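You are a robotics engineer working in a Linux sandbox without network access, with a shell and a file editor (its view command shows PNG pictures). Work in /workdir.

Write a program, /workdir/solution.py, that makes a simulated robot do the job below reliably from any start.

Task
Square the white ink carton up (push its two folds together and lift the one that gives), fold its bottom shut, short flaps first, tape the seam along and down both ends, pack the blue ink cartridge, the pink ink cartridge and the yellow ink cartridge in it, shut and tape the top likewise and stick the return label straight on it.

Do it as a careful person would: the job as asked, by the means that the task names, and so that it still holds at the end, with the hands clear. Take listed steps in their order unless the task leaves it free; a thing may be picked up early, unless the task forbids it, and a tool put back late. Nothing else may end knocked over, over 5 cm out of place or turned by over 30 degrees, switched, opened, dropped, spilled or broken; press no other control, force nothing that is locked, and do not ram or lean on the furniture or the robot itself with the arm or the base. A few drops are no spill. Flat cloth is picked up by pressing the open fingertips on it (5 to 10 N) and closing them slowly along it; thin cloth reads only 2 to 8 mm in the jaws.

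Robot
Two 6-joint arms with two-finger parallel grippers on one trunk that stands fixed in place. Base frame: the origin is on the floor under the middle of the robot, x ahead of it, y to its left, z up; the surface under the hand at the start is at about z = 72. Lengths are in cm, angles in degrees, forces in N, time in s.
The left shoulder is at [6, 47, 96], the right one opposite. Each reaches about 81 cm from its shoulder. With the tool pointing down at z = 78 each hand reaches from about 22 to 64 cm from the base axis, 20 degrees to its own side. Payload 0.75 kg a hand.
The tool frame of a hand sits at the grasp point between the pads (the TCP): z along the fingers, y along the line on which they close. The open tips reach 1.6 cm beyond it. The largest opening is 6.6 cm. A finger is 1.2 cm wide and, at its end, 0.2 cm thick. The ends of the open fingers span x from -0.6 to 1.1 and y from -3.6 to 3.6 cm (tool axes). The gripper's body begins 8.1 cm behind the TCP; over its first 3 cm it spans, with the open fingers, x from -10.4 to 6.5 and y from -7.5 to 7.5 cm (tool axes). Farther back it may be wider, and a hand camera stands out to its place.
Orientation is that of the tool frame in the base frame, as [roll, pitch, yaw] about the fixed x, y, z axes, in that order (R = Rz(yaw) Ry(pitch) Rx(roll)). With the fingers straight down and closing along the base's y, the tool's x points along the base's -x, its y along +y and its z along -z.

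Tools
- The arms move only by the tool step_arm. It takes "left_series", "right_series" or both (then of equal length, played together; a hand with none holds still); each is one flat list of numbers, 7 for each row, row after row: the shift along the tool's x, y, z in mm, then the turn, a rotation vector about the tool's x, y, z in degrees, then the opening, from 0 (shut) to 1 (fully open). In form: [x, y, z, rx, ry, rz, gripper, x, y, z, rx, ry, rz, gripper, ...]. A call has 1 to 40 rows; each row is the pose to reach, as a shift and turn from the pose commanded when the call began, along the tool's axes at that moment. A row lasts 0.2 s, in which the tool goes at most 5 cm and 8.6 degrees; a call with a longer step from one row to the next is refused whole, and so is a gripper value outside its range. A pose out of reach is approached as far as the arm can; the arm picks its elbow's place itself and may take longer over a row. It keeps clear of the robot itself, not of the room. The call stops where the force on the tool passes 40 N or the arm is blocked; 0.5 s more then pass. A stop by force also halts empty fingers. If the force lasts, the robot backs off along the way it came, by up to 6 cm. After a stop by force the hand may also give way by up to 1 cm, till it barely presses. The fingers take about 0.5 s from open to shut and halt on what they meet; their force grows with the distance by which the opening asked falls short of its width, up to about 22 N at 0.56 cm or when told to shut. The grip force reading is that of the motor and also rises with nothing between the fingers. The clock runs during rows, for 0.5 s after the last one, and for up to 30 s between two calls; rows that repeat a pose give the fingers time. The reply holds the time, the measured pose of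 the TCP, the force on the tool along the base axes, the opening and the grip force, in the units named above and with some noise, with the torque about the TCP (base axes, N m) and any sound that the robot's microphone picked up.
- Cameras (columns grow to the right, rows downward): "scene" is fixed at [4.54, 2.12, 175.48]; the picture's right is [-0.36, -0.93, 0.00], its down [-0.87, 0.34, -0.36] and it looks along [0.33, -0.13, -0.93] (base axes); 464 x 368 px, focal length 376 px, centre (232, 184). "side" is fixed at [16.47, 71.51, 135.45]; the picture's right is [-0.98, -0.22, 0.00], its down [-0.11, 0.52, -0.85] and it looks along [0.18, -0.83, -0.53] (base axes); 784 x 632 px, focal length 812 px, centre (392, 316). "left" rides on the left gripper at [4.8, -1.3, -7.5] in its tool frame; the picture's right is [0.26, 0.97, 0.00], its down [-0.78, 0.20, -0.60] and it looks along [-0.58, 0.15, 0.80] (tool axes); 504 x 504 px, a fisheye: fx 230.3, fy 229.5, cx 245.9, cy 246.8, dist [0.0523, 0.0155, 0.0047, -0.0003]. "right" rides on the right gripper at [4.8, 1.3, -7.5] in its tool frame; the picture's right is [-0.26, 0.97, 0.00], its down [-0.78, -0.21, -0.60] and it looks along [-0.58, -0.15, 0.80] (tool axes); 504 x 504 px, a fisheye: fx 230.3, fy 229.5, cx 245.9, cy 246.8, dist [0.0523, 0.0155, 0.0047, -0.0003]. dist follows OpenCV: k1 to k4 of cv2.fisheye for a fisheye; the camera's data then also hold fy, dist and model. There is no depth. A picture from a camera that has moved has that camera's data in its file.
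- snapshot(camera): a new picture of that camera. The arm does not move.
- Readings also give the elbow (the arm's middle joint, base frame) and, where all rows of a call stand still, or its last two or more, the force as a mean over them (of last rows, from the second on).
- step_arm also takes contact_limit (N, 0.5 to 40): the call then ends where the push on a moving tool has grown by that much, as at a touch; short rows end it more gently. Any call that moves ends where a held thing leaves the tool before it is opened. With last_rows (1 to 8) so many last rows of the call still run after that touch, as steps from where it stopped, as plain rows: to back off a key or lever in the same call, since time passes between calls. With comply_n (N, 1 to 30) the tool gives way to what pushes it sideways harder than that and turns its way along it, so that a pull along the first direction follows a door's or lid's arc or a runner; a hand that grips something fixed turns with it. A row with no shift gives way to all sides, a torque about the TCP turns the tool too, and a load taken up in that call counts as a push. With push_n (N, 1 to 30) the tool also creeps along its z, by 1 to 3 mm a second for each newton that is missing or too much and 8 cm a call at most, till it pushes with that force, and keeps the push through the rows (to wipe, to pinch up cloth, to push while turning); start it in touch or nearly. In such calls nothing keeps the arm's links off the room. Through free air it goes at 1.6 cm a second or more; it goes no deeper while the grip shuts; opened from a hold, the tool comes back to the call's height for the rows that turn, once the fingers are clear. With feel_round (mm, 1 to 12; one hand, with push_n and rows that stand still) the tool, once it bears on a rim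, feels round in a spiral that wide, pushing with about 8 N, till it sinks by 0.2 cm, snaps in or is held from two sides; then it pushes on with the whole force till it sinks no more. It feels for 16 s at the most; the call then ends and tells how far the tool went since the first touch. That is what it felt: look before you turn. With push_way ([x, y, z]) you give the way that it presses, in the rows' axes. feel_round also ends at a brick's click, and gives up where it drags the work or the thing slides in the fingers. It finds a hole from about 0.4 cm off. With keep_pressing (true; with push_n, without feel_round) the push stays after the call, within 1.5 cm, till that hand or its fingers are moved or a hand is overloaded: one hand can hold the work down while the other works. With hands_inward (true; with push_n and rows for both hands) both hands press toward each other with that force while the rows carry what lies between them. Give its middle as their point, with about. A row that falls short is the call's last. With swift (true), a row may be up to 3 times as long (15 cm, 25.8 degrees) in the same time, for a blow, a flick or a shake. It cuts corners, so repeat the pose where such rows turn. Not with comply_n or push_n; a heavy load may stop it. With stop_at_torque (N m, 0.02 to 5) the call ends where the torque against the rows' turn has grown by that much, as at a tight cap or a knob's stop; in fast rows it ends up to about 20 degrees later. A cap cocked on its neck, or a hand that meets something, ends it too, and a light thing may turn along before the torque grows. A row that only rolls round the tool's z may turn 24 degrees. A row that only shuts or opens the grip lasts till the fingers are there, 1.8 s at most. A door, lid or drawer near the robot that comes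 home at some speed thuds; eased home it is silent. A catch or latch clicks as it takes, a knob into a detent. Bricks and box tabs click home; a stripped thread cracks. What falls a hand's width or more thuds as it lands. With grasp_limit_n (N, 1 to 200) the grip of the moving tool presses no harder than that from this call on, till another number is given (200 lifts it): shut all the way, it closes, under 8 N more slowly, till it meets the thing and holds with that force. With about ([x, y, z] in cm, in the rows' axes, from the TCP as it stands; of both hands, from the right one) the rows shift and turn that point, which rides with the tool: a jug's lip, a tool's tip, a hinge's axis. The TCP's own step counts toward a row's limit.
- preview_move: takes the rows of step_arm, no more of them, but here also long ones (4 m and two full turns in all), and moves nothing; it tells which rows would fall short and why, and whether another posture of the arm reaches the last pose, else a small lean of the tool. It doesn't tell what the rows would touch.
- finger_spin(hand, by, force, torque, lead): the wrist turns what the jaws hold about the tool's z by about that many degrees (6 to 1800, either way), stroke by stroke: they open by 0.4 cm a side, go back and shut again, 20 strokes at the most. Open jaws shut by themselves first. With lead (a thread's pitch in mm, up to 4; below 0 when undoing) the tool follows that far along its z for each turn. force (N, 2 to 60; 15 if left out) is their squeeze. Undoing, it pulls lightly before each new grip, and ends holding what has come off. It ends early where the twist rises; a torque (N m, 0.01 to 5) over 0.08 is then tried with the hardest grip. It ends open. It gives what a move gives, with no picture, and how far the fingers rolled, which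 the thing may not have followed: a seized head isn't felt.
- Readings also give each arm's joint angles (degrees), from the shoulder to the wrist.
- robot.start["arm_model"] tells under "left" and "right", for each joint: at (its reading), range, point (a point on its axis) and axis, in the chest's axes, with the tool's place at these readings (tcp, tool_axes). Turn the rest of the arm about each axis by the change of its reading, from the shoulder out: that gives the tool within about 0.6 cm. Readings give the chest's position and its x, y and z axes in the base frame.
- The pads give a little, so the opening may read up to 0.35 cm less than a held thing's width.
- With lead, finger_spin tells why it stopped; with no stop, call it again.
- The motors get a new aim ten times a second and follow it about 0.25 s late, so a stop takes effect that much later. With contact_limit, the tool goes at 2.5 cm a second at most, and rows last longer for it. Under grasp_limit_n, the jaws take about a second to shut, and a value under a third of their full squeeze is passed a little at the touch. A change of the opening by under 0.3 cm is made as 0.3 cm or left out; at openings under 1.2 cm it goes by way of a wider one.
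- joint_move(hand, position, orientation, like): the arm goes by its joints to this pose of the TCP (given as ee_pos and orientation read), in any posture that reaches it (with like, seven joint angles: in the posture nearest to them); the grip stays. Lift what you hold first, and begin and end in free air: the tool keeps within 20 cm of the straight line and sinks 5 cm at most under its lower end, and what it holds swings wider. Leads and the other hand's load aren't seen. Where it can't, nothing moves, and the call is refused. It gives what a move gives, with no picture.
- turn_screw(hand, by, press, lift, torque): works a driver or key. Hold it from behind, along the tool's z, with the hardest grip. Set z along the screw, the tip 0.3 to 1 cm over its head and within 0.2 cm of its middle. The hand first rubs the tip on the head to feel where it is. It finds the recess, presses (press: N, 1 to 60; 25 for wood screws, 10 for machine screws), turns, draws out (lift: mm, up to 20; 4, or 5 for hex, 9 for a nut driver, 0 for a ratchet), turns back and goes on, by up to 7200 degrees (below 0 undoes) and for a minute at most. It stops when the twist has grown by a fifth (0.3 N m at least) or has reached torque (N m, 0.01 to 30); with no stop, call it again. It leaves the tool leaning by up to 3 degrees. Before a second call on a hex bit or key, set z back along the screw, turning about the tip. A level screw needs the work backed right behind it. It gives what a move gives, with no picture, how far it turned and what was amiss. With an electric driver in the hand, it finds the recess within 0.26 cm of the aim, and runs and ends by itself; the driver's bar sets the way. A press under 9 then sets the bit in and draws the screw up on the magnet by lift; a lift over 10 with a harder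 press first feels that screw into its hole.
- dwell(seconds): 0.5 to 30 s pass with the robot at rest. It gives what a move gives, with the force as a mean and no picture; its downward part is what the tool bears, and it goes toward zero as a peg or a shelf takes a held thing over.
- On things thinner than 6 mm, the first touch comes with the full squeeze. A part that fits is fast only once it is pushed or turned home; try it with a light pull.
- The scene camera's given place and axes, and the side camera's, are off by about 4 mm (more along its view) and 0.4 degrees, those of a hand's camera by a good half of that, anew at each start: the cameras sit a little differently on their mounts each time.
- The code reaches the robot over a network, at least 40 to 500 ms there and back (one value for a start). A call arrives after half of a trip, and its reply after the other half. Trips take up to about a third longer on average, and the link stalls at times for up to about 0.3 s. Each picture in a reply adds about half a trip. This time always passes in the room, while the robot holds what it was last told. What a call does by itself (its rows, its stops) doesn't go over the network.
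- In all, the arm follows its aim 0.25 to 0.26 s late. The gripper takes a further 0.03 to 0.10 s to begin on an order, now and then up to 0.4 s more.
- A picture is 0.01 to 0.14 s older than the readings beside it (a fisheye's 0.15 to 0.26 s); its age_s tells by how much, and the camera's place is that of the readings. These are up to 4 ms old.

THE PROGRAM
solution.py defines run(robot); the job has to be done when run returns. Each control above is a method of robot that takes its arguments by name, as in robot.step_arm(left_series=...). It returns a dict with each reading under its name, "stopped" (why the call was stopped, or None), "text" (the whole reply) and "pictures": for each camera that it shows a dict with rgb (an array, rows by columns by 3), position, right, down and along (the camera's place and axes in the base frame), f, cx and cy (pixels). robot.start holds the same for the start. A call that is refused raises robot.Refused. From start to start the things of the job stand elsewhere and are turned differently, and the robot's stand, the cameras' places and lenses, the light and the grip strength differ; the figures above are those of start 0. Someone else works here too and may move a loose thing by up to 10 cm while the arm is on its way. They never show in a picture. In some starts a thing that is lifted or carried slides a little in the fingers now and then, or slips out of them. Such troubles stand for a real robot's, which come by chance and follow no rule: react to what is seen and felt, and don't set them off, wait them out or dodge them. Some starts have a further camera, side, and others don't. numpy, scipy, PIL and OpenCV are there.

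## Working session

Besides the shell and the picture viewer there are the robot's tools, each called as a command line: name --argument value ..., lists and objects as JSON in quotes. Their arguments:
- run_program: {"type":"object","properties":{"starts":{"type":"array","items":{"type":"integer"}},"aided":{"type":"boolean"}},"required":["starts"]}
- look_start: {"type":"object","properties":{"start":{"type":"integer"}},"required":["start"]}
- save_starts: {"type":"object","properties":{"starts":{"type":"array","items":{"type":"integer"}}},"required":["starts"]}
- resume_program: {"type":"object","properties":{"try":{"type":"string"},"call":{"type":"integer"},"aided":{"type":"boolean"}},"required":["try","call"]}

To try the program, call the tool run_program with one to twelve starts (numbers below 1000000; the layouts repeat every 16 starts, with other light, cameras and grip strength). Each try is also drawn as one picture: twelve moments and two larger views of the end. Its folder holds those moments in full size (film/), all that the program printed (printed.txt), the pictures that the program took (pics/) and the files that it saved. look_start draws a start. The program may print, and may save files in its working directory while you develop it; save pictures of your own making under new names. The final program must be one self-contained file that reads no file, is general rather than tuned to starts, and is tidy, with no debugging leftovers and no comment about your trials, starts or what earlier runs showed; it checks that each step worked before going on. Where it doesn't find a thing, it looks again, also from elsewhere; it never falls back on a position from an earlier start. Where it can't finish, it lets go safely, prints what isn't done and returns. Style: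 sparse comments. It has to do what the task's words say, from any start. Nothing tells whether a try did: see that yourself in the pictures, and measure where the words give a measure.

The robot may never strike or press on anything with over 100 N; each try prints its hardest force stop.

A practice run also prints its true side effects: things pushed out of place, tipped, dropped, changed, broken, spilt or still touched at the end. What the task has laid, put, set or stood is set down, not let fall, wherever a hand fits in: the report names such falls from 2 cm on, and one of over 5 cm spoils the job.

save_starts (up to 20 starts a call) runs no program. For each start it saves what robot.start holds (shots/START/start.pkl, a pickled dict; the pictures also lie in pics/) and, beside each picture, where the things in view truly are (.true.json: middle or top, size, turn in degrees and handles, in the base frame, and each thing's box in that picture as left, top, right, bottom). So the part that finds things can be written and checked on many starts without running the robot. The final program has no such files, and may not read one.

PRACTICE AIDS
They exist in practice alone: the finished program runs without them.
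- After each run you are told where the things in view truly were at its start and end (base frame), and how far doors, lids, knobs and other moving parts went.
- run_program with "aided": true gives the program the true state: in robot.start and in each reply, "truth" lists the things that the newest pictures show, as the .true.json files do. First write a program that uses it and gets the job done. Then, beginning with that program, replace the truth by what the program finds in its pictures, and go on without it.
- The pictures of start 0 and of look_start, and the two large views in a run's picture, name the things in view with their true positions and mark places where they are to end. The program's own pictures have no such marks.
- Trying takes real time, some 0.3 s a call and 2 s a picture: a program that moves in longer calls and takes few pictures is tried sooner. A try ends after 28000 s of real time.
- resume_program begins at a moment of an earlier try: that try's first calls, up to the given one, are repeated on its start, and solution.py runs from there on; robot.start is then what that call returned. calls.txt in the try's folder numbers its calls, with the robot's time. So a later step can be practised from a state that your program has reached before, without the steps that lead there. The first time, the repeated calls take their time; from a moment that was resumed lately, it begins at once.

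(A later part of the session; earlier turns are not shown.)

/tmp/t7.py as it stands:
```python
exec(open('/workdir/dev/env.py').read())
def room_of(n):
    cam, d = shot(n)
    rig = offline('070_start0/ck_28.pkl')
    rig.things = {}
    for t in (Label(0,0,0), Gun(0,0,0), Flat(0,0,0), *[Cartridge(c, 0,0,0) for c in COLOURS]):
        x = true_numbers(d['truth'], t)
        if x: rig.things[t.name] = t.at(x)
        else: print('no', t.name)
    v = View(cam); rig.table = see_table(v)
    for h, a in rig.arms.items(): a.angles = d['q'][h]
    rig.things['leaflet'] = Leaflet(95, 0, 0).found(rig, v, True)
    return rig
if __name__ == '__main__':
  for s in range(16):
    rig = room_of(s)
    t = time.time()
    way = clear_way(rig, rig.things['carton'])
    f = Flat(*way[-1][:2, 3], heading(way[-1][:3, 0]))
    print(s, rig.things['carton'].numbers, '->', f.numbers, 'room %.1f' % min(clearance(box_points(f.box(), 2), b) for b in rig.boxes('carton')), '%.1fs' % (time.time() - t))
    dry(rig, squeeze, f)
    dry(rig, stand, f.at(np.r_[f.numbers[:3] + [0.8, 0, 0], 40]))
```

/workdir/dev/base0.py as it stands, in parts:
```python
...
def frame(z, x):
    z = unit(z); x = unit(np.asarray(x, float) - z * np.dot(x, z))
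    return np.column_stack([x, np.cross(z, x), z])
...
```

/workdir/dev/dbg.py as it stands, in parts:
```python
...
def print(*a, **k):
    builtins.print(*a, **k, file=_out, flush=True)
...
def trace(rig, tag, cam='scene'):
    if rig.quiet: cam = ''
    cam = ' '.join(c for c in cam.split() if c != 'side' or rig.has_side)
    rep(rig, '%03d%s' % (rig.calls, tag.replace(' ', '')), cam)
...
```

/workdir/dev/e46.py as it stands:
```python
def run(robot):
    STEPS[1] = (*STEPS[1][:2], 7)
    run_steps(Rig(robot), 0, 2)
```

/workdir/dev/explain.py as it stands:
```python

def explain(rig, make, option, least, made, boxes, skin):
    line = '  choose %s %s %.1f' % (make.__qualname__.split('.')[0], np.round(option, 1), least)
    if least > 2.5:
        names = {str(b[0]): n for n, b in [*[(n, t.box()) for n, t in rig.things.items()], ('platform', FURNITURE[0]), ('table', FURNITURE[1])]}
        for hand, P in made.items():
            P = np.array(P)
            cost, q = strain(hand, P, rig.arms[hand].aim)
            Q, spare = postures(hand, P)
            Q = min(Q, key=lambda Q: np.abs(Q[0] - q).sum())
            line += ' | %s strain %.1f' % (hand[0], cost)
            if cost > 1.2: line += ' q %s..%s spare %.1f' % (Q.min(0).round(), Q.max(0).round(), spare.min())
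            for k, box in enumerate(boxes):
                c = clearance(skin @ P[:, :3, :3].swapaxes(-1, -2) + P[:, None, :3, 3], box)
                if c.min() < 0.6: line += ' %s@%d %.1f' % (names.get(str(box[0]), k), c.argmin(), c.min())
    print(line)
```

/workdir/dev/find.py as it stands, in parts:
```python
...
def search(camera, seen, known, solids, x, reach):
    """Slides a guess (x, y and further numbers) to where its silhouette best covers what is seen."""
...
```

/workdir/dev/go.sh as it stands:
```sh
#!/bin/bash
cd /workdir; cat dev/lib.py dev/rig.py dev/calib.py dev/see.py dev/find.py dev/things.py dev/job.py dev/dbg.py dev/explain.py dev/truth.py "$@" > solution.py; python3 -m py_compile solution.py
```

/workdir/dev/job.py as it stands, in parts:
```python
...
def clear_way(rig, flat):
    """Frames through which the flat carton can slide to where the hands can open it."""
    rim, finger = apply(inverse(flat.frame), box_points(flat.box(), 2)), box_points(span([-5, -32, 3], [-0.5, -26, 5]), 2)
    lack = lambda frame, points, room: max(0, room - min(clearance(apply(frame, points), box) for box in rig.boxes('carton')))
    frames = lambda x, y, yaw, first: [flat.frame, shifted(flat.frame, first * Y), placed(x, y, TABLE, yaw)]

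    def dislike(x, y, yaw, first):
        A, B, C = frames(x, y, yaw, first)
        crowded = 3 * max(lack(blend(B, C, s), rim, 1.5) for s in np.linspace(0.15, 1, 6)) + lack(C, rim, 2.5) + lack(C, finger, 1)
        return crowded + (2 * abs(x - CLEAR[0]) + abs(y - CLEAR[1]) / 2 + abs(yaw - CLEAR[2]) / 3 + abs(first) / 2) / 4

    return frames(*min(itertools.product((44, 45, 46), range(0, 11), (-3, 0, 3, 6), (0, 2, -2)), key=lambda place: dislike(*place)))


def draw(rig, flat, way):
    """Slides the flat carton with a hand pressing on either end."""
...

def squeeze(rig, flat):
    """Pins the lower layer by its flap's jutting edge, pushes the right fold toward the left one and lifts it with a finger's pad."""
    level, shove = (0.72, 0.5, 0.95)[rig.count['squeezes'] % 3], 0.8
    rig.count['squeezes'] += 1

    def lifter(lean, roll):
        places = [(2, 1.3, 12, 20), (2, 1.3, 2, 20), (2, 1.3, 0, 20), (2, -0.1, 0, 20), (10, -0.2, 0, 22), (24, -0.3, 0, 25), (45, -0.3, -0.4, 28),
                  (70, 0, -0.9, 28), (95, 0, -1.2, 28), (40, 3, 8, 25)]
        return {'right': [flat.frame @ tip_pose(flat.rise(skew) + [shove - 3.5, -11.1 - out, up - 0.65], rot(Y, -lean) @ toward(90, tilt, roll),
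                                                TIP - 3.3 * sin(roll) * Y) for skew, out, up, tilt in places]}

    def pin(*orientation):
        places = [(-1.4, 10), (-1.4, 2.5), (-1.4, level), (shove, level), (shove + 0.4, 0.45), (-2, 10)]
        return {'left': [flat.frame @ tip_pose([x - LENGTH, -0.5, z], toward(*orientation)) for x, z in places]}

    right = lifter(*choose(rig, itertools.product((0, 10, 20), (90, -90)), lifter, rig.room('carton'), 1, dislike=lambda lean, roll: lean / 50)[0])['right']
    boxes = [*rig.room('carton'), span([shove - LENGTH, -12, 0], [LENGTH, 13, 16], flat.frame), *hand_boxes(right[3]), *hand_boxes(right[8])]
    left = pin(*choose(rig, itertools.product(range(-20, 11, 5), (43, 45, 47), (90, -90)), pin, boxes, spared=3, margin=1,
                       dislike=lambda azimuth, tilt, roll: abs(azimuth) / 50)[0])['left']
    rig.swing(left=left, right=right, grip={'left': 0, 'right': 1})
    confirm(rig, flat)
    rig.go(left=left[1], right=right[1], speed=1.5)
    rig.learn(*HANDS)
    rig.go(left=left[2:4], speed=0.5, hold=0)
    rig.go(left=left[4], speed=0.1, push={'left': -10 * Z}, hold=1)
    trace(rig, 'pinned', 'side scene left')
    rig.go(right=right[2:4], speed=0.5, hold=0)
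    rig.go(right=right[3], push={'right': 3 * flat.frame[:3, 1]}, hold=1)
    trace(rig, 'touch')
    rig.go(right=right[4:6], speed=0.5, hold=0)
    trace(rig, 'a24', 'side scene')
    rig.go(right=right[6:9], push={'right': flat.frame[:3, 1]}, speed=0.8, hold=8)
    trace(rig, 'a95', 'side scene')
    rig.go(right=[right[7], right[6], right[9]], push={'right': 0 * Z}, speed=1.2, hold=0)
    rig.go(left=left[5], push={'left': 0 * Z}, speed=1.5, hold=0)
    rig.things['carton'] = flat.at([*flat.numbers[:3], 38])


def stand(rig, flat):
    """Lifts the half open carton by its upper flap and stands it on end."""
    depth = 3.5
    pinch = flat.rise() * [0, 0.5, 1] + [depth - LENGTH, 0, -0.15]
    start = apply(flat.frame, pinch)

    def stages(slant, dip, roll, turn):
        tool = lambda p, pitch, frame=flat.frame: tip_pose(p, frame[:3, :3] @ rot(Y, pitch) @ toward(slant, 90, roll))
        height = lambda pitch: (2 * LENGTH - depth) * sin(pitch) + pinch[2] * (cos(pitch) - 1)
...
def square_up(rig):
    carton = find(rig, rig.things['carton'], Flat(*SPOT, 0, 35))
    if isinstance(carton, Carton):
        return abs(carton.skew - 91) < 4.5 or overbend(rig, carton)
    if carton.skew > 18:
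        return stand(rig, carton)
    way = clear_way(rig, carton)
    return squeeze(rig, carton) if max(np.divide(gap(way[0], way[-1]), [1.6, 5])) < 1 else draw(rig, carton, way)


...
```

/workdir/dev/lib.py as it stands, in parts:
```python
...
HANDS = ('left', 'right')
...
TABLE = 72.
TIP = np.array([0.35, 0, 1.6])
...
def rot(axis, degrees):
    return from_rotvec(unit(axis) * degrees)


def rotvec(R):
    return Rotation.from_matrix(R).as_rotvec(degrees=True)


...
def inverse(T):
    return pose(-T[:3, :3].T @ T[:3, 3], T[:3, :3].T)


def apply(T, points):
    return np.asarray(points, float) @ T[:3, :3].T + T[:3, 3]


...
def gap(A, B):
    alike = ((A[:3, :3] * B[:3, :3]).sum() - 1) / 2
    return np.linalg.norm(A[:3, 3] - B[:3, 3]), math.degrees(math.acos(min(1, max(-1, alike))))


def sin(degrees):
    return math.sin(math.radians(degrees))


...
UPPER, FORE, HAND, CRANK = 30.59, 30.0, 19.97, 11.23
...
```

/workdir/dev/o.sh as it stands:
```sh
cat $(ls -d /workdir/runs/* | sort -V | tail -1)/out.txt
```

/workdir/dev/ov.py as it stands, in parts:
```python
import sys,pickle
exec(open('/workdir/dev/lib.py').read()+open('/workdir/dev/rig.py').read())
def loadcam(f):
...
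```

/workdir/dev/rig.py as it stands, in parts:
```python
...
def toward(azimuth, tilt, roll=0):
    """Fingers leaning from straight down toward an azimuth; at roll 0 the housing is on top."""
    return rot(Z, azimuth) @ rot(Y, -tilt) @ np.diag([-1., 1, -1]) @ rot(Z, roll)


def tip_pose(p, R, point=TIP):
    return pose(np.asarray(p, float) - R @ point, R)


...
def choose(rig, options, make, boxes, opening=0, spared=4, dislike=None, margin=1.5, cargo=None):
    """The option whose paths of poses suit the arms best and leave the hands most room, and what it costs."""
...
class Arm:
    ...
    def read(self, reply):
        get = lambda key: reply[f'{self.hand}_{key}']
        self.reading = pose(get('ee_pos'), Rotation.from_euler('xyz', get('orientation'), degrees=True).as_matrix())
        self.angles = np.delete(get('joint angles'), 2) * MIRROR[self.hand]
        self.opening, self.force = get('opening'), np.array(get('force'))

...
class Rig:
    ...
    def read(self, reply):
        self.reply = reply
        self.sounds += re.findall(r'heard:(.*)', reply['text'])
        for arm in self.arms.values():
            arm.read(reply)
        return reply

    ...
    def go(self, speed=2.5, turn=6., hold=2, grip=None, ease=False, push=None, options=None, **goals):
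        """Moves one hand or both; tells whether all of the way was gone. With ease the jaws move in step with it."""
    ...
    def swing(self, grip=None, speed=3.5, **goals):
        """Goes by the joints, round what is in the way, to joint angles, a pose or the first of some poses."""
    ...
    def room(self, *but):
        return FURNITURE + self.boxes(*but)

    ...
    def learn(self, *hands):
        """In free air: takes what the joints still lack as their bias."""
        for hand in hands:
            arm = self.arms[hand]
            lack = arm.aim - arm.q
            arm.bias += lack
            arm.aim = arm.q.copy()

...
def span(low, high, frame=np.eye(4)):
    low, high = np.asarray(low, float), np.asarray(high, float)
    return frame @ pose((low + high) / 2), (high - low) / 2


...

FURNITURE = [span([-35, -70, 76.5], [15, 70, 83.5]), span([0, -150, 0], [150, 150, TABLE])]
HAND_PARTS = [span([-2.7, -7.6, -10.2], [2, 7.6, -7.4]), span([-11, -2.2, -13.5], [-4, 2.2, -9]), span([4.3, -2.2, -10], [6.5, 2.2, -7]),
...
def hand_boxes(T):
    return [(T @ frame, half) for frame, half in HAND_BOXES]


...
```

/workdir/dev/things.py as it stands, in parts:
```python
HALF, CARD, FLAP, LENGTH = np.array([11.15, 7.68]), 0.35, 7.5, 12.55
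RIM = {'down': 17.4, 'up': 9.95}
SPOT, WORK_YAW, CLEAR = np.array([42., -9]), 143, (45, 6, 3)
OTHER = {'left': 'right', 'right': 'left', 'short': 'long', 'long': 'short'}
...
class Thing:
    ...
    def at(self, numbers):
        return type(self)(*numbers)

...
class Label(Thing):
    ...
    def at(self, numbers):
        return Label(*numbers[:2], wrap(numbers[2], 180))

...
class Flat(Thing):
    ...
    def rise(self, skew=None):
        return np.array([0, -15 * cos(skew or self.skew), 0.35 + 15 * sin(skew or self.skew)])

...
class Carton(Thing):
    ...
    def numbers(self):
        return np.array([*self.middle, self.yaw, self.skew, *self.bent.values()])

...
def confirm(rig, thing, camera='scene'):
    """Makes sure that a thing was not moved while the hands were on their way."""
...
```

```bash
cd /workdir; cut -c1-210 runs/071_start0/out.txt | sed -n '12,$p'
```

```text
ck after 0 28 t 54 real 71
#### 1 square the carton up
find q0.95 carton 37.8,-0.1,0.2,1.8 | off 0.0,0.0,0.0 
  choose draw [ 0 14  0] 0.4
  choose draw [40  5  0] 0.2
confirm q0.94 carton 37.8,-0.1,0.2,1.8 err 0.0,-0.1,0.2,-0.2 | off -0.0,0.0,0.0 scene
035drawn l 43.3,11.9,73.0 lag 0.3,1.0,-0.2 F -1,-4,11 | r 45.3,-17.8,73.2 lag -0.1,0.3,-0.1 F -7,-7,6 |  C=[44.5, 4.6, 72.2]/-86/0 LW=2
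ck round 38 t 84 real 101
find q0.95 carton 44.7,4.9,3.3,1.5 | off -0.3,-0.1,0.3 
  choose squeeze [ 0 90] 0.2
  choose squeeze [ 0 47 90] 0.8
confirm q0.95 carton 44.8,4.8,3.2,1.1 err 0.2,-0.2,0.3,-0.9 | off 0.1,-0.1,-0.1 scene
  !! 43 ["left hand out of reach, approached as far as the arm can: row 2 (row 2: the arm would meet the robot's body; short by 1.3 cm and 0.0 degrees)"]
  !! 44 ["left hand out of reach, approached as far as the arm can: row 1 (row 1: the arm would meet the robot's body; short by 0.6 cm and 0.0 degrees)"]
  !! 45 ["left hand out of reach, approached as far as the arm can: row 1 (row 1: the arm would meet the robot's body; short by 0.5 cm and 1.0 degrees)"]
045pinned l 31.0,3.2,81.1 lag 0.1,0.0,-0.5 F -0,-1,2 | r 43.5,-19.4,82.4 lag 0.0,-0.1,0.2 F 0,-0,2 |  C=[44.6, 5.0, 72.2]/-87/0 LW=2
050touch l 30.9,3.3,80.9 lag 0.1,-0.1,-0.3 F -0,0,2 | r 43.3,-18.1,73.4 lag 0.0,-0.1,-0.0 F -2,-1,0 |  C=[44.6, 5.0, 72.2]/-87/0 LW=2
052a24 l 30.9,3.3,80.8 lag 0.1,-0.1,-0.3 F -1,2,1 | r 43.1,-16.6,79.1 lag 0.1,-0.2,0.1 F -2,-0,-1 |  C=[44.6, 5.3, 72.2]/-87/0 LW=2
055a95 l 30.9,3.4,80.7 lag 0.1,-0.1,-0.1 F -1,0,1 | r 42.4,-2.1,86.8 lag -0.0,-0.0,0.2 F 1,0,-2 |  C=[44.6, 5.3, 72.2]/-87/0 LW=2
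ck round 59 t 132 real 144
find q0.95 carton 44.7,5.2,3.1,1.6 | off -0.0,0.3,-0.2 
  choose squeeze [ 0 90] 0.2
  choose squeeze [ 0 47 90] 0.8
confirm q0.94 carton 44.7,5.2,3.1,1.6 err 0.0,-0.1,0.3,-0.4 | off 0.0,0.0,0.0 scene
  !! 64 ["left hand out of reach, approached as far as the arm can: row 2 (row 2: the arm would meet the robot's body; short by 0.4 cm and 0.0 degrees)"]
  !! 65 ["left hand out of reach, approached as far as the arm can: row 1 (row 1: the arm would meet the robot's body; short by 0.5 cm and 0.0 degrees)"]
  !! 66 ["left hand out of reach, approached as far as the arm can: row 1 (row 1: the arm would meet the robot's body; short by 0.7 cm and 1.0 degrees)"]
066pinned l 30.7,3.8,81.5 lag -0.0,0.0,-0.5 F -0,0,5 | r 43.4,-19.2,82.3 lag 0.1,-0.0,0.2 F 1,0,1 |  C=[44.6, 5.3, 72.2]/-87/0 LW=2
071touch l 30.7,3.8,81.5 lag -0.1,0.0,-0.5 F 0,1,6 | r 43.0,-17.6,73.4 lag 0.2,-0.2,-0.0 F -0,-1,-0 |  C=[44.6, 5.4, 72.2]/-87/0 LW=2
073a24 l 30.7,3.8,81.5 lag -0.1,0.0,-0.4 F 0,0,6 | r 42.8,-16.1,79.1 lag 0.3,-0.3,0.1 F -2,-1,-2 |  C=[44.7, 5.7, 72.2]/-87/0 LW=2
076a95 l 30.7,3.8,81.5 lag -0.1,0.0,-0.4 F 0,0,5 | r 42.1,-1.7,86.7 lag 0.2,-0.1,0.3 F -1,-0,-1 |  C=[44.7, 5.7, 72.2]/-87/0 LW=2
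ck round 80 t 182 real 194
find q0.95 carton 44.7,5.6,2.9,1.3 | off 0.0,0.4,-0.2 
  choose squeeze [ 0 90] 0.2
  choose squeeze [ 0 47 90] 0.7
confirm q0.94 carton 44.7,5.6,2.8,1.7 err 0.1,-0.1,-0.0,-0.3 | off 0.0,-0.0,-0.1 scene
  !! 85 ["left hand out of reach, approached as far as the arm can: row 2 (row 2: the arm would meet the robot's body; short by 0.7 cm and 0.0 degrees)"]
  !! 86 ["left hand out of reach, approached as far as the arm can: row 1 (row 1: the arm would meet the robot's body; short by 0.5 cm and 0.0 degrees)"]
  !! 87 ["left hand out of reach, approached as far as the arm can: row 1 (row 1: the arm would meet the robot's body; short by 0.7 cm and 1.0 degrees)"]
087pinned l 30.9,4.1,81.1 lag 0.1,0.0,-0.5 F -0,0,2 | r 43.1,-18.9,82.2 lag 0.0,0.0,0.0 F 1,1,2 |  C=[44.7, 5.7, 72.2]/-87/0 LW=2
092touch l 30.9,4.2,81.0 lag 0.1,-0.1,-0.4 F 1,0,2 | r 43.1,-17.1,73.7 lag 0.1,-0.2,-0.4 F -4,-3,1 |  C=[44.7, 5.9, 72.2]/-88/0 LW=2
094a24 l 30.9,4.2,80.9 lag 0.1,-0.1,-0.4 F 0,0,1 | r 42.9,-15.7,79.3 lag 0.2,-0.3,-0.1 F 1,0,-1 |  C=[44.8, 6.1, 72.2]/-88/0 LW=2
097a95 l 30.9,4.2,80.8 lag 0.1,-0.1,-0.3 F 1,1,2 | r 42.2,-1.2,87.2 lag 0.2,-0.2,-0.2 F 2,2,-0 |  C=[44.8, 6.1, 72.2]/-88/0 LW=2
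ck round 101 t 232 real 244
find q0.95 carton 44.8,6.0,2.2,1.6 | off 0.1,0.4,-0.7 
  choose squeeze [ 0 90] 0.2
  choose squeeze [ 0 47 90] 0.7
confirm q0.94 carton 44.9,6.0,2.2,1.5 err 0.0,-0.1,-0.1,-0.5 | off 0.0,-0.0,-0.1 scene
  !! 106 ["left hand out of reach, approached as far as the arm can: row 3 (row 3: the arm would meet the robot's body; short by 1.1 cm and 0.0 degrees)"]
  !! 107 ["left hand out of reach, approached as far as the arm can: row 1 (row 1: the arm would meet the robot's body; short by 0.7 cm and 0.0 degrees)"]
  !! 108 ["left hand out of reach, approached as far as the arm can: row 1 (row 1: the arm would meet the robot's body; short by 0.7 cm and 1.0 degrees)"]
108pinned l 30.9,4.8,80.9 lag 0.0,0.1,-0.6 F 1,2,2 | r 42.9,-18.3,81.1 lag 0.1,0.0,0.2 F 1,0,2 |  C=[44.8, 6.1, 72.2]/-88/0 LW=2
113touch l 30.9,4.8,80.8 lag 0.0,0.1,-0.5 F 1,1,2 | r 42.9,-16.7,73.3 lag 0.2,-0.2,0.0 F -2,-1,0 |  C=[44.8, 6.2, 72.2]/-88/0 LW=2
115a24 l 30.9,4.8,80.8 lag 0.0,0.1,-0.5 F 0,1,1 | r 42.8,-15.4,79.0 lag 0.2,-0.2,0.2 F 1,-0,-2 |  C=[44.8, 6.5, 72.2]/-88/0 LW=2
118a95 l 30.9,4.8,80.8 lag 0.0,0.1,-0.4 F 1,1,2 | r 42.4,-0.8,86.8 lag 0.0,-0.2,0.2 F 5,5,0 |  C=[44.8, 6.5, 72.2]/-88/0 LW=2
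ck round 122 t 280 real 292
find q0.95 carton 44.9,6.4,1.9,1.9 | off 0.0,0.4,-0.4 
  choose squeeze [ 0 90] 0.2
  choose squeeze [ 0 47 90] 0.7
confirm q0.95 carton 44.9,6.4,1.8,1.1 err 0.1,-0.1,0.1,-0.9 | off 0.1,-0.0,-0.1 scene
  !! 127 ["left hand out of reach, approached as far as the arm can: row 3 (row 3: the arm would meet the robot's body; short by 0.8 cm and 0.0 degrees)"]
  !! 128 ["left hand out of reach, approached as far as the arm can: row 1 (row 1: the arm would meet the robot's body; short by 0.8 cm and 1.0 degrees)"]
  !! 129 ["left hand out of reach, approached as far as the arm can: row 1 (row 1: the arm would meet the robot's body; short by 0.6 cm and 1.0 degrees)"]
129pinned l 30.9,4.9,81.1 lag -0.0,-0.0,-0.4 F 0,0,2 | r 43.1,-18.0,80.8 lag -0.1,0.1,0.1 F 2,0,2 |  C=[44.8, 6.5, 72.2]/-88/0 LW=2
134touch l 30.9,4.9,81.0 lag 0.0,-0.1,-0.3 F -0,1,1 | r 42.8,-16.4,73.3 lag 0.1,-0.2,0.0 F -3,-2,-0 |  C=[44.8, 6.5, 72.2]/-88/0 LW=2
136a24 l 30.9,5.0,80.9 lag -0.0,-0.1,-0.2 F 0,0,2 | r 42.9,-14.9,79.2 lag -0.0,-0.3,-0.0 F 5,2,-1 |  C=[44.9, 6.9, 72.2]/-89/0 LW=2
139a95 l 30.9,5.0,80.8 lag -0.0,-0.2,-0.1 F 0,1,1 | r 42.4,-0.5,86.7 lag -0.0,-0.0,0.3 F -1,-2,-2 |  C=[44.9, 6.9, 72.2]/-89/0 LW=2
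ck round 143 t 328 real 341
find q0.95 carton 45.0,6.9,1.5,1.6 | off 0.1,0.5,-0.4 
  choose draw [ 80   5 180] 0.6
  choose draw [40 14  0] 0.2
confirm q0.94 carton 45.0,6.9,1.5,1.8 err 0.1,-0.1,0.4,-0.2 | off -0.0,0.0,0.0 scene
150drawn l 42.4,13.7,72.9 lag 1.1,-0.7,-0.1 F 0,-0,3 | r 45.4,-17.0,73.3 lag -0.2,-0.6,-0.2 F -3,0,4 |  C=[45.1, 5.6, 72.2]/-88/0 LW=2
ck round 153 t 355 real 369
FAILED it does not work out
```

```bash
cd /workdir; cat > dev/e47.py <<'EOF'
def run(robot):
    rig = Rig(robot)
    arm = rig.left
    for y in (5, 15, 25):
        for az in (0, -20, -40):
            rig.swing(left=tip_pose([42, y, 84], toward(az, 45, 90)))
            line = ''
            for z in (72.6, 80, 88):
                xs = np.arange(42, 25, -1.)
                rows = [inverse(arm.sent) @ tip_pose([x, y, z], toward(az, 45, 90)) for x in xs]
                r = robot.preview_move(left_series=[round(float(v), 3) for D in rows for v in (*D[:3, 3] * 10, *rotvec(D[:3, :3]), 0)])
                m = re.search(r'rows? (\d+)', r['text'])
                if m:
                    T = tip_pose([xs[int(m[1]) - 1], y, z], toward(az, 45, 90))
                    print(y, az, z, 'x', xs[int(m[1]) - 1], 'wrist', apply(T, [0, 0, -HAND]), r['text'][:150] if z == 72.6 and az == 0 else '')
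                else:
                    print(y, az, z, 'free', r['text'][:60])
EOF
bash dev/go.sh dev/e47.py
```

```text
(no output)
```

run_program --starts '[9]' --aided true

```text
start 9: the program ran to its end; ended at 32 s after 36 calls; force stops 0; side effects: none; picture: runs/072_start9/film.png
truly, at the start (base frame, cm): white ink carton middle [46.0, 0.5, 72.2], turned -110.0 degrees; blue ink cartridge middle [36.4, -32.3, 74.6], turned 18.0 degrees; white ink carton inside top [41.8, 2.0, 79.8], turned -110.0 degrees; pink ink cartridge middle [63.5, -29.2, 74.6], turned -27.0 degrees; yellow ink cartridge middle [44.2, -31.6, 74.6], turned 2.0 degrees; return label middle [59.1, 26.6, 79.5], turned -58.0 degrees; white ink carton left bottom flap middle [39.2, 6.7, 72.8], turned to 0.0 degrees (shut 90.0, open 0.0); white ink carton front bottom flap middle [37.7, 3.5, 72.2], turned to 0.0 degrees (shut 90.0, open 0.0); white ink carton left wall middle [47.2, 3.8, 72.8], turned to 2.0 degrees (shut 90.0, open 0.0); white ink carton back wall middle [41.0, -13.6, 73.1], turned to 178.0 degrees (shut 90.0, open 0.0); white ink carton back top flap middle [49.3, -16.6, 73.1], turned to 0.0 degrees (shut 90.0, open 0.0); white ink carton back bottom flap middle [32.6, -10.6, 73.1], turned to 0.0 degrees (shut 90.0, open 0.0); white ink carton left top flap middle [55.2, 1.0, 72.8], turned to 0.0 degrees (shut 90.0, open 0.0); white ink carton front top flap middle [54.4, -2.5, 72.2], turned to 0.0 degrees (shut 90.0, open 0.0); blue tape gun middle [62.7, -45.0, 74.9], turned -3.0 degrees; label feeder middle [61.3, 28.0, 75.7], turned -58.0 degrees
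truly, at the end (base frame, cm): white ink carton middle [46.0, 0.5, 72.2], turned -110.0 degrees; blue ink cartridge middle [36.4, -32.3, 74.6], turned 18.0 degrees; white ink carton inside top [41.8, 2.0, 79.8], turned -110.0 degrees; pink ink cartridge middle [63.5, -29.2, 74.6], turned -27.0 degrees; yellow ink cartridge middle [44.2, -31.6, 74.6], turned 2.0 degrees; return label middle [59.1, 26.6, 79.5], turned -58.0 degrees; label feeder middle [61.3, 28.0, 75.7], turned -58.0 degrees; white ink carton left bottom flap middle [39.2, 6.7, 72.8], turned to 0.0 degrees (shut 90.0, open 0.0); white ink carton left wall middle [47.2, 3.8, 72.8], turned to 2.0 degrees (shut 90.0, open 0.0); white ink carton front bottom flap middle [37.7, 3.5, 72.2], turned to 0.0 degrees (shut 90.0, open 0.0); white ink carton left top flap middle [55.2, 1.0, 72.8], turned to 0.0 degrees (shut 90.0, open 0.0); white ink carton front top flap middle [54.4, -2.5, 72.2], turned to 0.0 degrees (shut 90.0, open 0.0); white ink carton back wall middle [41.0, -13.6, 73.1], turned to 178.0 degrees (shut 90.0, open 0.0); white ink carton back top flap middle [49.3, -16.6, 73.1], turned to 0.0 degrees (shut 90.0, open 0.0); white ink carton back bottom flap middle [32.6, -10.6, 73.1], turned to 0.0 degrees (shut 90.0, open 0.0); blue tape gun middle [62.7, -45.0, 74.9], turned -3.0 degrees
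truly, parts that move: white ink carton left bottom flap turns from 90 (shut) to 0 (open) degrees: 0 at the start, 0 to 0 on the way, 0 at the end; white ink carton front bottom flap turns from 90 (shut) to 0 (open) degrees: 0 at the start, 0 to 0 on the way, 0 at the end; white ink carton left wall turns from 90 (shut) to 0 (open) degrees: 2 at the start, 2 to 2 on the way, 2 at the end; white ink carton back wall turns from 90 (shut) to 0 (open) degrees: 178 at the start, 178 to 178 on the way, 178 at the end; white ink carton back top flap turns from 90 (shut) to 0 (open) degrees: 0 at the start, 0 to 0 on the way, 0 at the end; white ink carton back bottom flap turns from 90 (shut) to 0 (open) degrees: 0 at the start, 0 to 0 on the way, 0 at the end; white ink carton left top flap turns from 90 (shut) to 0 (open) degrees: 0 at the start, 0 to 0 on the way, 0 at the end; white ink carton front top flap turns from 90 (shut) to 0 (open) degrees: 0 at the start, 0 to 0 on the way, 0 at the end
```

```bash
cd /workdir; bash dev/o.sh | cut -c1-230
```

```text
5 0 72.6 x 32.0 wrist [16.75  4.65 87.85] left hand would fall short: row 11, 12, 13, 14, 15, 16, 17 (row 11: the arm would meet the robot's body; short by 1.0 cm and 0.0 degrees; no clear pos
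5 0 80 x 30.0 wrist [14.75  4.65 95.25] 
5 0 88 free every row is in reach
5 -20 72.6 x 31.0 wrist [16.55  9.89 87.85] 
5 -20 80 x 30.0 wrist [15.55  9.89 95.25] 
5 -20 88 free every row is in reach
5 -40 72.6 x 33.0 wrist [21.09 14.54 87.85] 
5 -40 80 x 28.0 wrist [16.09 14.54 95.25] 
5 -40 88 free every row is in reach
15 0 72.6 x 32.0 wrist [16.75 14.65 87.85] left hand would fall short: row 11, 12, 13, 14, 15, 16, 17 (row 11: the arm would meet the robot's body; short by 1.0 cm and 0.0 degrees; no clear pos
15 0 80 x 30.0 wrist [14.75 14.65 95.25] 
15 0 88 free every row is in reach
15 -20 72.6 x 31.0 wrist [16.55 19.89 87.85] 
15 -20 80 x 30.0 wrist [15.55 19.89 95.25] 
15 -20 88 free every row is in reach
15 -40 72.6 x 33.0 wrist [21.09 24.54 87.85] 
15 -40 80 x 28.0 wrist [16.09 24.54 95.25] 
15 -40 88 x 42.0 wrist [ 30.09  24.54 103.25] 
25 0 72.6 x 29.0 wrist [13.75 24.65 87.85] left hand would fall short: row 14, 15, 16, 17 (row 14: the arm would meet the robot's body; short by 1.3 cm and 0.0 degrees; no clear posture reaches
25 0 80 x 30.0 wrist [14.75 24.65 95.25] 
25 0 88 free every row is in reach
25 -20 72.6 x 31.0 wrist [16.55 29.89 87.85] 
25 -20 80 x 30.0 wrist [15.55 29.89 95.25] 
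25 -20 88 free every row is in reach
25 -40 72.6 x 33.0 wrist [21.09 34.54 87.85] 
25 -40 80 x 28.0 wrist [16.09 34.54 95.25] 
25 -40 88 free every row is in reach
```

```bash
cd /workdir; python3 - <<'EOF'
s = open('/workdir/dev/rig.py').read()
s = s.replace("span([0, -150, 0], [150, 150, TABLE])]", "span([0, -150, 0], [150, 150, TABLE]), span([-35, -36, 83.5], [14.5, 36, 97])]")
open('/workdir/dev/rig.py', 'w').write(s)
s = open('/workdir/dev/explain.py').read()
s = s.replace("('table', FURNITURE[1])", "('table', FURNITURE[1]), ('chest', FURNITURE[2])")
open('/workdir/dev/explain.py', 'w').write(s)
s = open('/workdir/dev/things.py').read()
s = s.replace("(45, 6, 3)", "(48.5, 6, 0)")
open('/workdir/dev/things.py', 'w').write(s)
s = open('/workdir/dev/job.py').read()
s = s.replace("itertools.product((44, 45, 46), range(0, 11), (-3, 0, 3, 6), (0, 2, -2))", "itertools.product((48, 48.5), range(0, 11), range(-9, 7, 3), (0, 2, -2))")
a, b = s.index('def squeeze('), s.index('def stand(')
new = '''def squeeze(rig, flat):
    """Pins the lower layer by its flap's jutting edge, pushes the right fold toward the left one and lifts it with a finger's pad."""
    level, shove = (0.72, 0.5, 0.95)[rig.count['squeezes'] % 3], 0.7

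    def lifter(lean, roll):
        places = [(2, 1.3, 12, 20), (2, 1.3, 2, 20), (2, 1.3, 0, 20), (2, -0.1, 0, 20), (10, -0.2, 0, 22), (24, -0.3, 0, 25), (45, -0.3, -0.4, 28),
                  (70, 0, -0.9, 28), (95, 0, -1.2, 28), (40, 3, 8, 25)]
        return {'right': [flat.frame @ tip_pose(flat.rise(skew) + [shove - 3.5, -11.1 - out, up - 0.65], rot(Y, -lean) @ toward(90, tilt, roll),
                                                TIP - 3.3 * sin(roll) * Y) for skew, out, up, tilt in places]}

    def pin(*orientation):
        places = [(-1.2, 10), (-1.2, 2.5), (-1.2, level), (shove, level), (shove + 0.4, 0.45), (-1, 10)]
        return {'left': [flat.frame @ tip_pose([x - LENGTH, -0.5, z], toward(*orientation)) for x, z in places]}

    option, cost = choose(rig, itertools.product((0, 10, 20), (90, -90)), lifter, rig.room('carton'), 1, dislike=lambda lean, roll: lean / 50)
    right = lifter(*option)['right']
    boxes = [*rig.room('carton'), span([shove - LENGTH, -12, 0], [LENGTH, 13, 16], flat.frame), *hand_boxes(right[3]), *hand_boxes(right[8])]
    option, more = choose(rig, itertools.product(range(-20, 11, 5), (44, 45, 46, 47), (90, -90)), pin, boxes, spared=3, margin=1,
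                          dislike=lambda azimuth, tilt, roll: abs(azimuth) / 50)
    left = pin(*option)['left']
    if max(cost, more) > 1.6 and max(np.divide(gap(flat.frame, (way := clear_way(rig, flat))[-1]), [1, 4])) > 1:
        return draw(rig, flat, way)
    rig.swing(left=left, right=right, grip={'left': 0, 'right': 1})
    confirm(rig, flat)
    rig.count['squeezes'] += 1
    rig.go(left=left[1], right=right[1], speed=1.5)
    rig.learn(*HANDS)
    rig.go(left=left[2:4], speed=0.5, hold=0)
    rig.go(left=left[4], speed=0.1, push={'left': -10 * Z}, hold=1)
    trace(rig, 'pinned', 'side scene left')
    rig.go(right=right[2:4], speed=0.5, hold=0)
    rig.go(right=right[3], push={'right': 3 * flat.frame[:3, 1]}, hold=1)
    trace(rig, 'touch')
    rig.go(right=right[4:6], speed=0.5, hold=0)
    trace(rig, 'a24', 'side scene')
    rig.go(right=right[6:9], push={'right': flat.frame[:3, 1]}, speed=0.8, hold=8)
    trace(rig, 'a95', 'side scene')
    rig.go(right=[right[7], right[6], right[9]], push={'right': 0 * Z}, speed=1.2, hold=0)
    rig.go(left=left[5], push={'left': 0 * Z}, speed=1.5, hold=0)
    rig.things['carton'] = flat.at([*flat.numbers[:3], 38])


'''
s = s[:a] + new + s[b:]
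s = s.replace('''    if carton.skew > 18:
        return stand(rig, carton)
    way = clear_way(rig, carton)
    return squeeze(rig, carton) if max(np.divide(gap(way[0], way[-1]), [1.6, 5])) < 1 else draw(rig, carton, way)
''', '''    return stand(rig, carton) if carton.skew > 24 else squeeze(rig, carton)
''')
open('/workdir/dev/job.py', 'w').write(s)
EOF
sed -i "s/print(s, rig.things\['carton'\].numbers, '->'/print(s, rig.things['leaflet'].numbers, rig.things['carton'].numbers, '->'/" /tmp/t7.py; python3 /tmp/t7.py | grep -v "^no"
```

```text
0 [64.4  -7.51 -0.25] [37.8 -0.  -0.   2. ] -> [48.5  5.   0.   2. ] room 3.3 1.1s
  choose squeeze [ 0 90] 0.2
  choose squeeze [ 0 47 90] 0.7
  choose stand [ 50  20 -90  10] 1.5
1 [ 72.33 -16.55  12.76] [39.91  3.8   1.72  2.  ] -> [48.5  4.   0.   2. ] room 3.2 1.0s
  choose squeeze [ 0 90] 0.2
  choose squeeze [ 0 47 90] 0.8
  choose stand [ 50  20 -90  10] 1.5
2 [68.61 -6.9  -0.2 ] [42.8 -0.  -0.   2. ] -> [48.5  5.   0.   2. ] room 3.3 1.1s
  choose squeeze [ 0 90] 0.2
  choose squeeze [ 0 47 90] 0.7
  choose stand [ 50  20 -90  10] 1.5
3 [70.01 -7.01 -0.69] [ 47.53   3.48 -12.65   2.  ] -> [48.5  5.   0.   2. ] room 3.3 1.1s
  choose squeeze [ 0 90] 0.2
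  choose squeeze [ 0 47 90] 0.7
  choose stand [ 50  20 -90  10] 1.5
4 [63.15 -7.23 -0.15] [37.8 -0.  -0.   2. ] -> [48.  5.  0.  2.] room 2.6 1.1s
  choose squeeze [ 0 90] 0.2
  choose squeeze [ 0 47 90] 0.7
  choose stand [ 50  20 -90  10] 1.8
5 [63.2  -7.17 -0.02] [37.8 -0.  -0.   2. ] -> [48.5  6.   0.   2. ] room 2.1 1.0s
  choose squeeze [ 0 90] 0.3
  choose squeeze [ 0 47 90] 0.7
  choose stand [ 50  20 -90  10] 1.6
6 [63.99 -7.28 -0.17] [37.8 -0.  -0.   2. ] -> [48.5  5.   0.   2. ] room 2.9 1.1s
  choose squeeze [ 0 90] 0.2
  choose squeeze [ 0 47 90] 0.7
  choose stand [ 50  20 -90  10] 1.5
7 [ 64.47 -16.78  -5.28] [43.96 -1.   -0.57  2.  ] -> [48.  5.  0.  2.] room 2.6 1.0s
  choose squeeze [ 0 90] 0.2
  choose squeeze [ 0 47 90] 0.7
  choose stand [ 50  20 -90  10] 1.8
8 [68.02 -8.17 -6.86] [ 49.03   1.93 -21.16   2.  ] -> [48.5  5.   0.   2. ] room 3.3 1.1s
  choose squeeze [ 0 90] 0.2
  choose squeeze [ 0 47 90] 0.7
  choose stand [ 50  20 -90  10] 1.5
9 [70.82 -4.19 -2.51] [ 46.01   0.5  -19.89   2.  ] -> [48.5  6.  -6.   2. ] room 2.3 1.1s
  choose squeeze [ 0 90] 0.5
  choose squeeze [ 0 47 90] 0.6
  choose stand [ 50  26 -90  10] 2.2
10 [69.82 -4.57  1.03] [40.19  8.82  6.34  2.  ] -> [48.5  6.   0.   2. ] room 3.5 1.0s
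  choose squeeze [ 0 90] 0.3
  choose squeeze [ 0 47 90] 0.7
  choose stand [ 50  20 -90  10] 1.6
11 [74.01 -7.38  0.26] [47.8 -0.  -0.   2. ] -> [48.5  5.   0.   2. ] room 3.3 1.1s
  choose squeeze [ 0 90] 0.2
  choose squeeze [ 0 47 90] 0.7
  choose stand [ 50  20 -90  10] 1.5
12 [63.19 -6.83  0.13] [37.8 -0.  -0.   2. ] -> [48.  5.  0.  2.] room 2.6 1.1s
  choose squeeze [ 0 90] 0.2
  choose squeeze [ 0 47 90] 0.7
  choose stand [ 50  20 -90  10] 1.8
13 [65.77 -7.1  -0.13] [37.8 -0.  -0.   2. ] -> [48.5  5.   0.   2. ] room 3.3 1.2s
  choose squeeze [ 0 90] 0.2
  choose squeeze [ 0 47 90] 0.7
  choose stand [ 50  20 -90  10] 1.5
14 [63.45 -8.17 -0.02] [46.29  4.8  -3.43  2.  ] -> [48.5  6.   0.   2. ] room 2.3 1.2s
  choose squeeze [ 0 90] 0.3
  choose squeeze [ 0 47 90] 0.7
  choose stand [ 50  20 -90  10] 1.6
15 [ 68.3  -10.8    6.27] [44.32 -1.52 18.62  2.  ] -> [48.5  5.   0.   2. ] room 2.9 1.2s
  choose squeeze [ 0 90] 0.2
  choose squeeze [ 0 47 90] 0.7
  choose stand [ 50  20 -90  10] 1.5
```

```bash
cd /workdir; bash dev/go.sh dev/e46.py
```

```text
(no output)
```

run_program --starts '[0,9]' --aided true

```text
start 0: the program ran to its end; ended at 319 s after 142 calls; force stops 0; side effects: ink carton right is still touched; ink carton left is still touched; picture: runs/073_start0/film.png
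truly, at the start (base frame, cm): white ink carton middle [37.8, 0.0, 72.2], turned -90.0 degrees; blue ink cartridge middle [24.3, -34.0, 74.6], turned 3.0 degrees; white ink carton inside top [33.3, 0.0, 79.8], turned -90.0 degrees; pink ink cartridge middle [45.3, -34.6, 74.6], turned -123.0 degrees; yellow ink cartridge middle [35.0, -33.7, 74.6], turned 21.0 degrees; return label middle [45.3, 25.5, 79.5], turned -90.0 degrees; white ink carton left wall middle [37.8, 3.5, 72.8], turned to 2.0 degrees (shut 90.0, open 0.0); white ink carton left bottom flap middle [29.3, 3.5, 72.8], turned to 0.0 degrees (shut 90.0, open 0.0); white ink carton front bottom flap middle [28.9, 0.0, 72.2], turned to 0.0 degrees (shut 90.0, open 0.0); white ink carton left top flap middle [46.3, 3.5, 72.8], turned to 0.0 degrees (shut 90.0, open 0.0); blue tape gun middle [41.2, -47.3, 74.9], turned -2.0 degrees; white ink carton front top flap middle [46.7, 0.0, 72.2], turned to 0.0 degrees (shut 90.0, open 0.0); white ink carton right bottom flap middle [29.3, -18.5, 72.4], turned to -0.0 degrees (shut 90.0, open 0.0); white ink carton back wall middle [37.8, -15.0, 73.1], turned to 178.0 degrees (shut 90.0, open 0.0); white ink carton back bottom flap middle [28.9, -15.0, 73.1], turned to 0.0 degrees (shut 90.0, open 0.0); label feeder middle [47.9, 25.5, 75.7], turned -90.0 degrees
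truly, at the end (base frame, cm): white ink carton middle [40.0, -4.0, 84.7], turned -112.0 degrees; blue ink cartridge middle [24.3, -34.0, 74.6], turned 3.0 degrees; white ink carton inside top [47.1, -6.9, 89.1], turned -112.0 degrees; pink ink cartridge middle [45.3, -34.6, 74.6], turned -123.0 degrees; yellow ink cartridge middle [35.0, -33.7, 74.6], turned 21.0 degrees; return label middle [45.3, 25.5, 79.5], turned -90.0 degrees; white ink carton left wall middle [51.8, 6.6, 84.7], turned to 114.9 degrees (shut 90.0, open 0.0); white ink carton left top flap middle [51.8, 6.7, 76.2], turned to -0.9 degrees (shut 90.0, open 0.0); white ink carton right wall middle [43.5, -14.1, 84.6], turned to 114.9 degrees (shut 90.0, open 0.0); white ink carton back wall middle [55.3, -3.4, 84.7], turned to 65.1 degrees (shut 90.0, open 0.0); white ink carton left bottom flap middle [51.8, 6.5, 93.2], turned to 1.4 degrees (shut 90.0, open 0.0); white ink carton right bottom flap middle [43.4, -14.1, 93.1], turned to 0.6 degrees (shut 90.0, open 0.0); white ink carton back bottom flap middle [55.2, -3.5, 93.6], turned to 0.7 degrees (shut 90.0, open 0.0); white ink carton right top flap middle [43.4, -14.0, 76.2], turned to -0.0 degrees (shut 90.0, open 0.0); white ink carton back top flap middle [55.3, -3.4, 75.8], turned to 0.0 degrees (shut 90.0, open 0.0); label feeder middle [47.9, 25.5, 75.7], turned -90.0 degrees
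truly, parts that move: white ink carton left wall turns from 90 (shut) to 0 (open) degrees: 2 at the start, 2 to 135 on the way, 114.9 at the end; white ink carton left bottom flap turns from 90 (shut) to 0 (open) degrees: 0 at the start, -0.5 to 1.5 on the way, 1.4 at the end; white ink carton front bottom flap turns from 90 (shut) to 0 (open) degrees: 0 at the start, 0 to 0.6 on the way, -0 at the end; white ink carton left top flap turns from 90 (shut) to 0 (open) degrees: 0 at the start, -0.9 to 0 on the way, -0.9 at the end; white ink carton front top flap turns from 90 (shut) to 0 (open) degrees: 0 at the start, 0 to 2.1 on the way, 0.7 at the end; white ink carton right bottom flap turns from 90 (shut) to 0 (open) degrees: -0 at the start, -0 to 0.6 on the way, 0.6 at the end; white ink carton back wall turns from 90 (shut) to 0 (open) degrees: 178 at the start, 45 to 178 on the way, 65.1 at the end; white ink carton back bottom flap turns from 90 (shut) to 0 (open) degrees: 0 at the start, -6.3 to 0.8 on the way, 0.7 at the end

start 9: the program ran to its end; ended at 344 s after 156 calls; force stops 0; side effects: none; picture: runs/073_start9/film.png
truly, at the start (base frame, cm): white ink carton middle [46.0, 0.5, 72.2], turned -110.0 degrees; blue ink cartridge middle [36.4, -32.3, 74.6], turned 18.0 degrees; white ink carton inside top [41.8, 2.0, 79.8], turned -110.0 degrees; pink ink cartridge middle [63.5, -29.2, 74.6], turned -27.0 degrees; yellow ink cartridge middle [44.2, -31.6, 74.6], turned 2.0 degrees; return label middle [59.1, 26.6, 79.5], turned -58.0 degrees; white ink carton left bottom flap middle [39.2, 6.7, 72.8], turned to 0.0 degrees (shut 90.0, open 0.0); white ink carton front bottom flap middle [37.7, 3.5, 72.2], turned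 to 0.0 degrees (shut 90.0, open 0.0); white ink carton left wall middle [47.2, 3.8, 72.8], turned to 2.0 degrees (shut 90.0, open 0.0); white ink carton back wall middle [41.0, -13.6, 73.1], turned to 178.0 degrees (shut 90.0, open 0.0); white ink carton back top flap middle [49.3, -16.6, 73.1], turned to 0.0 degrees (shut 90.0, open 0.0); white ink carton back bottom flap middle [32.6, -10.6, 73.1], turned to 0.0 degrees (shut 90.0, open 0.0); white ink carton left top flap middle [55.2, 1.0, 72.8], turned to 0.0 degrees (shut 90.0, open 0.0); white ink carton front top flap middle [54.4, -2.5, 72.2], turned to 0.0 degrees (shut 90.0, open 0.0); blue tape gun middle [62.7, -45.0, 74.9], turned -3.0 degrees; label feeder middle [61.3, 28.0, 75.7], turned -58.0 degrees
truly, at the end (base frame, cm): white ink carton middle [49.7, -10.0, 84.6], turned -42.0 degrees; blue ink cartridge middle [36.4, -32.3, 74.6], turned 18.0 degrees; white ink carton inside top [54.8, -4.2, 89.1], turned -42.0 degrees; pink ink cartridge middle [63.5, -29.2, 74.6], turned -27.0 degrees; yellow ink cartridge middle [44.2, -31.6, 74.6], turned 2.0 degrees; return label middle [59.1, 26.6, 79.5], turned -58.0 degrees; white ink carton front top flap middle [49.7, -9.9, 75.8], turned to 1.3 degrees (shut 90.0, open 0.0); white ink carton left wall middle [48.8, -0.4, 84.6], turned to 56.9 degrees (shut 90.0, open 0.0); white ink carton left top flap middle [48.8, -0.3, 76.2], turned to -0.4 degrees (shut 90.0, open 0.0); white ink carton front bottom flap middle [49.6, -10.0, 93.5], turned to -1.2 degrees (shut 90.0, open 0.0); white ink carton right wall middle [65.3, -15.3, 84.6], turned to 56.9 degrees (shut 90.0, open 0.0); white ink carton right top flap middle [65.3, -15.3, 76.2], turned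 to -0.0 degrees (shut 90.0, open 0.0); white ink carton left bottom flap middle [48.8, -0.5, 93.1], turned to 1.5 degrees (shut 90.0, open 0.0); white ink carton right bottom flap middle [65.3, -15.3, 93.1], turned to 1.2 degrees (shut 90.0, open 0.0); white ink carton back wall middle [64.4, -5.7, 84.6], turned to 123.1 degrees (shut 90.0, open 0.0); white ink carton back top flap middle [64.3, -5.8, 75.8], turned to 1.5 degrees (shut 90.0, open 0.0)
truly, parts that move: white ink carton left bottom flap turns from 90 (shut) to 0 (open) degrees: 0 at the start, 0 to 1.5 on the way, 1.5 at the end; white ink carton front bottom flap turns from 90 (shut) to 0 (open) degrees: 0 at the start, -2.2 to 0.5 on the way, -1.2 at the end; white ink carton left wall turns from 90 (shut) to 0 (open) degrees: 2 at the start, 2 to 95.5 on the way, 56.9 at the end; white ink carton back wall turns from 90 (shut) to 0 (open) degrees: 178 at the start, 84.5 to 178 on the way, 123.1 at the end; white ink carton back top flap turns from 90 (shut) to 0 (open) degrees: 0 at the start, -0.7 to 3.3 on the way, 1.5 at the end; white ink carton back bottom flap turns from 90 (shut) to 0 (open) degrees: 0 at the start, -4.7 to 0.6 on the way, 0.3 at the end; white ink carton left top flap turns from 90 (shut) to 0 (open) degrees: 0 at the start, -0.4 to 0 on the way, -0.4 at the end; white ink carton front top flap turns from 90 (shut) to 0 (open) degrees: 0 at the start, -0.2 to 1.9 on the way, 1.3 at the end
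```

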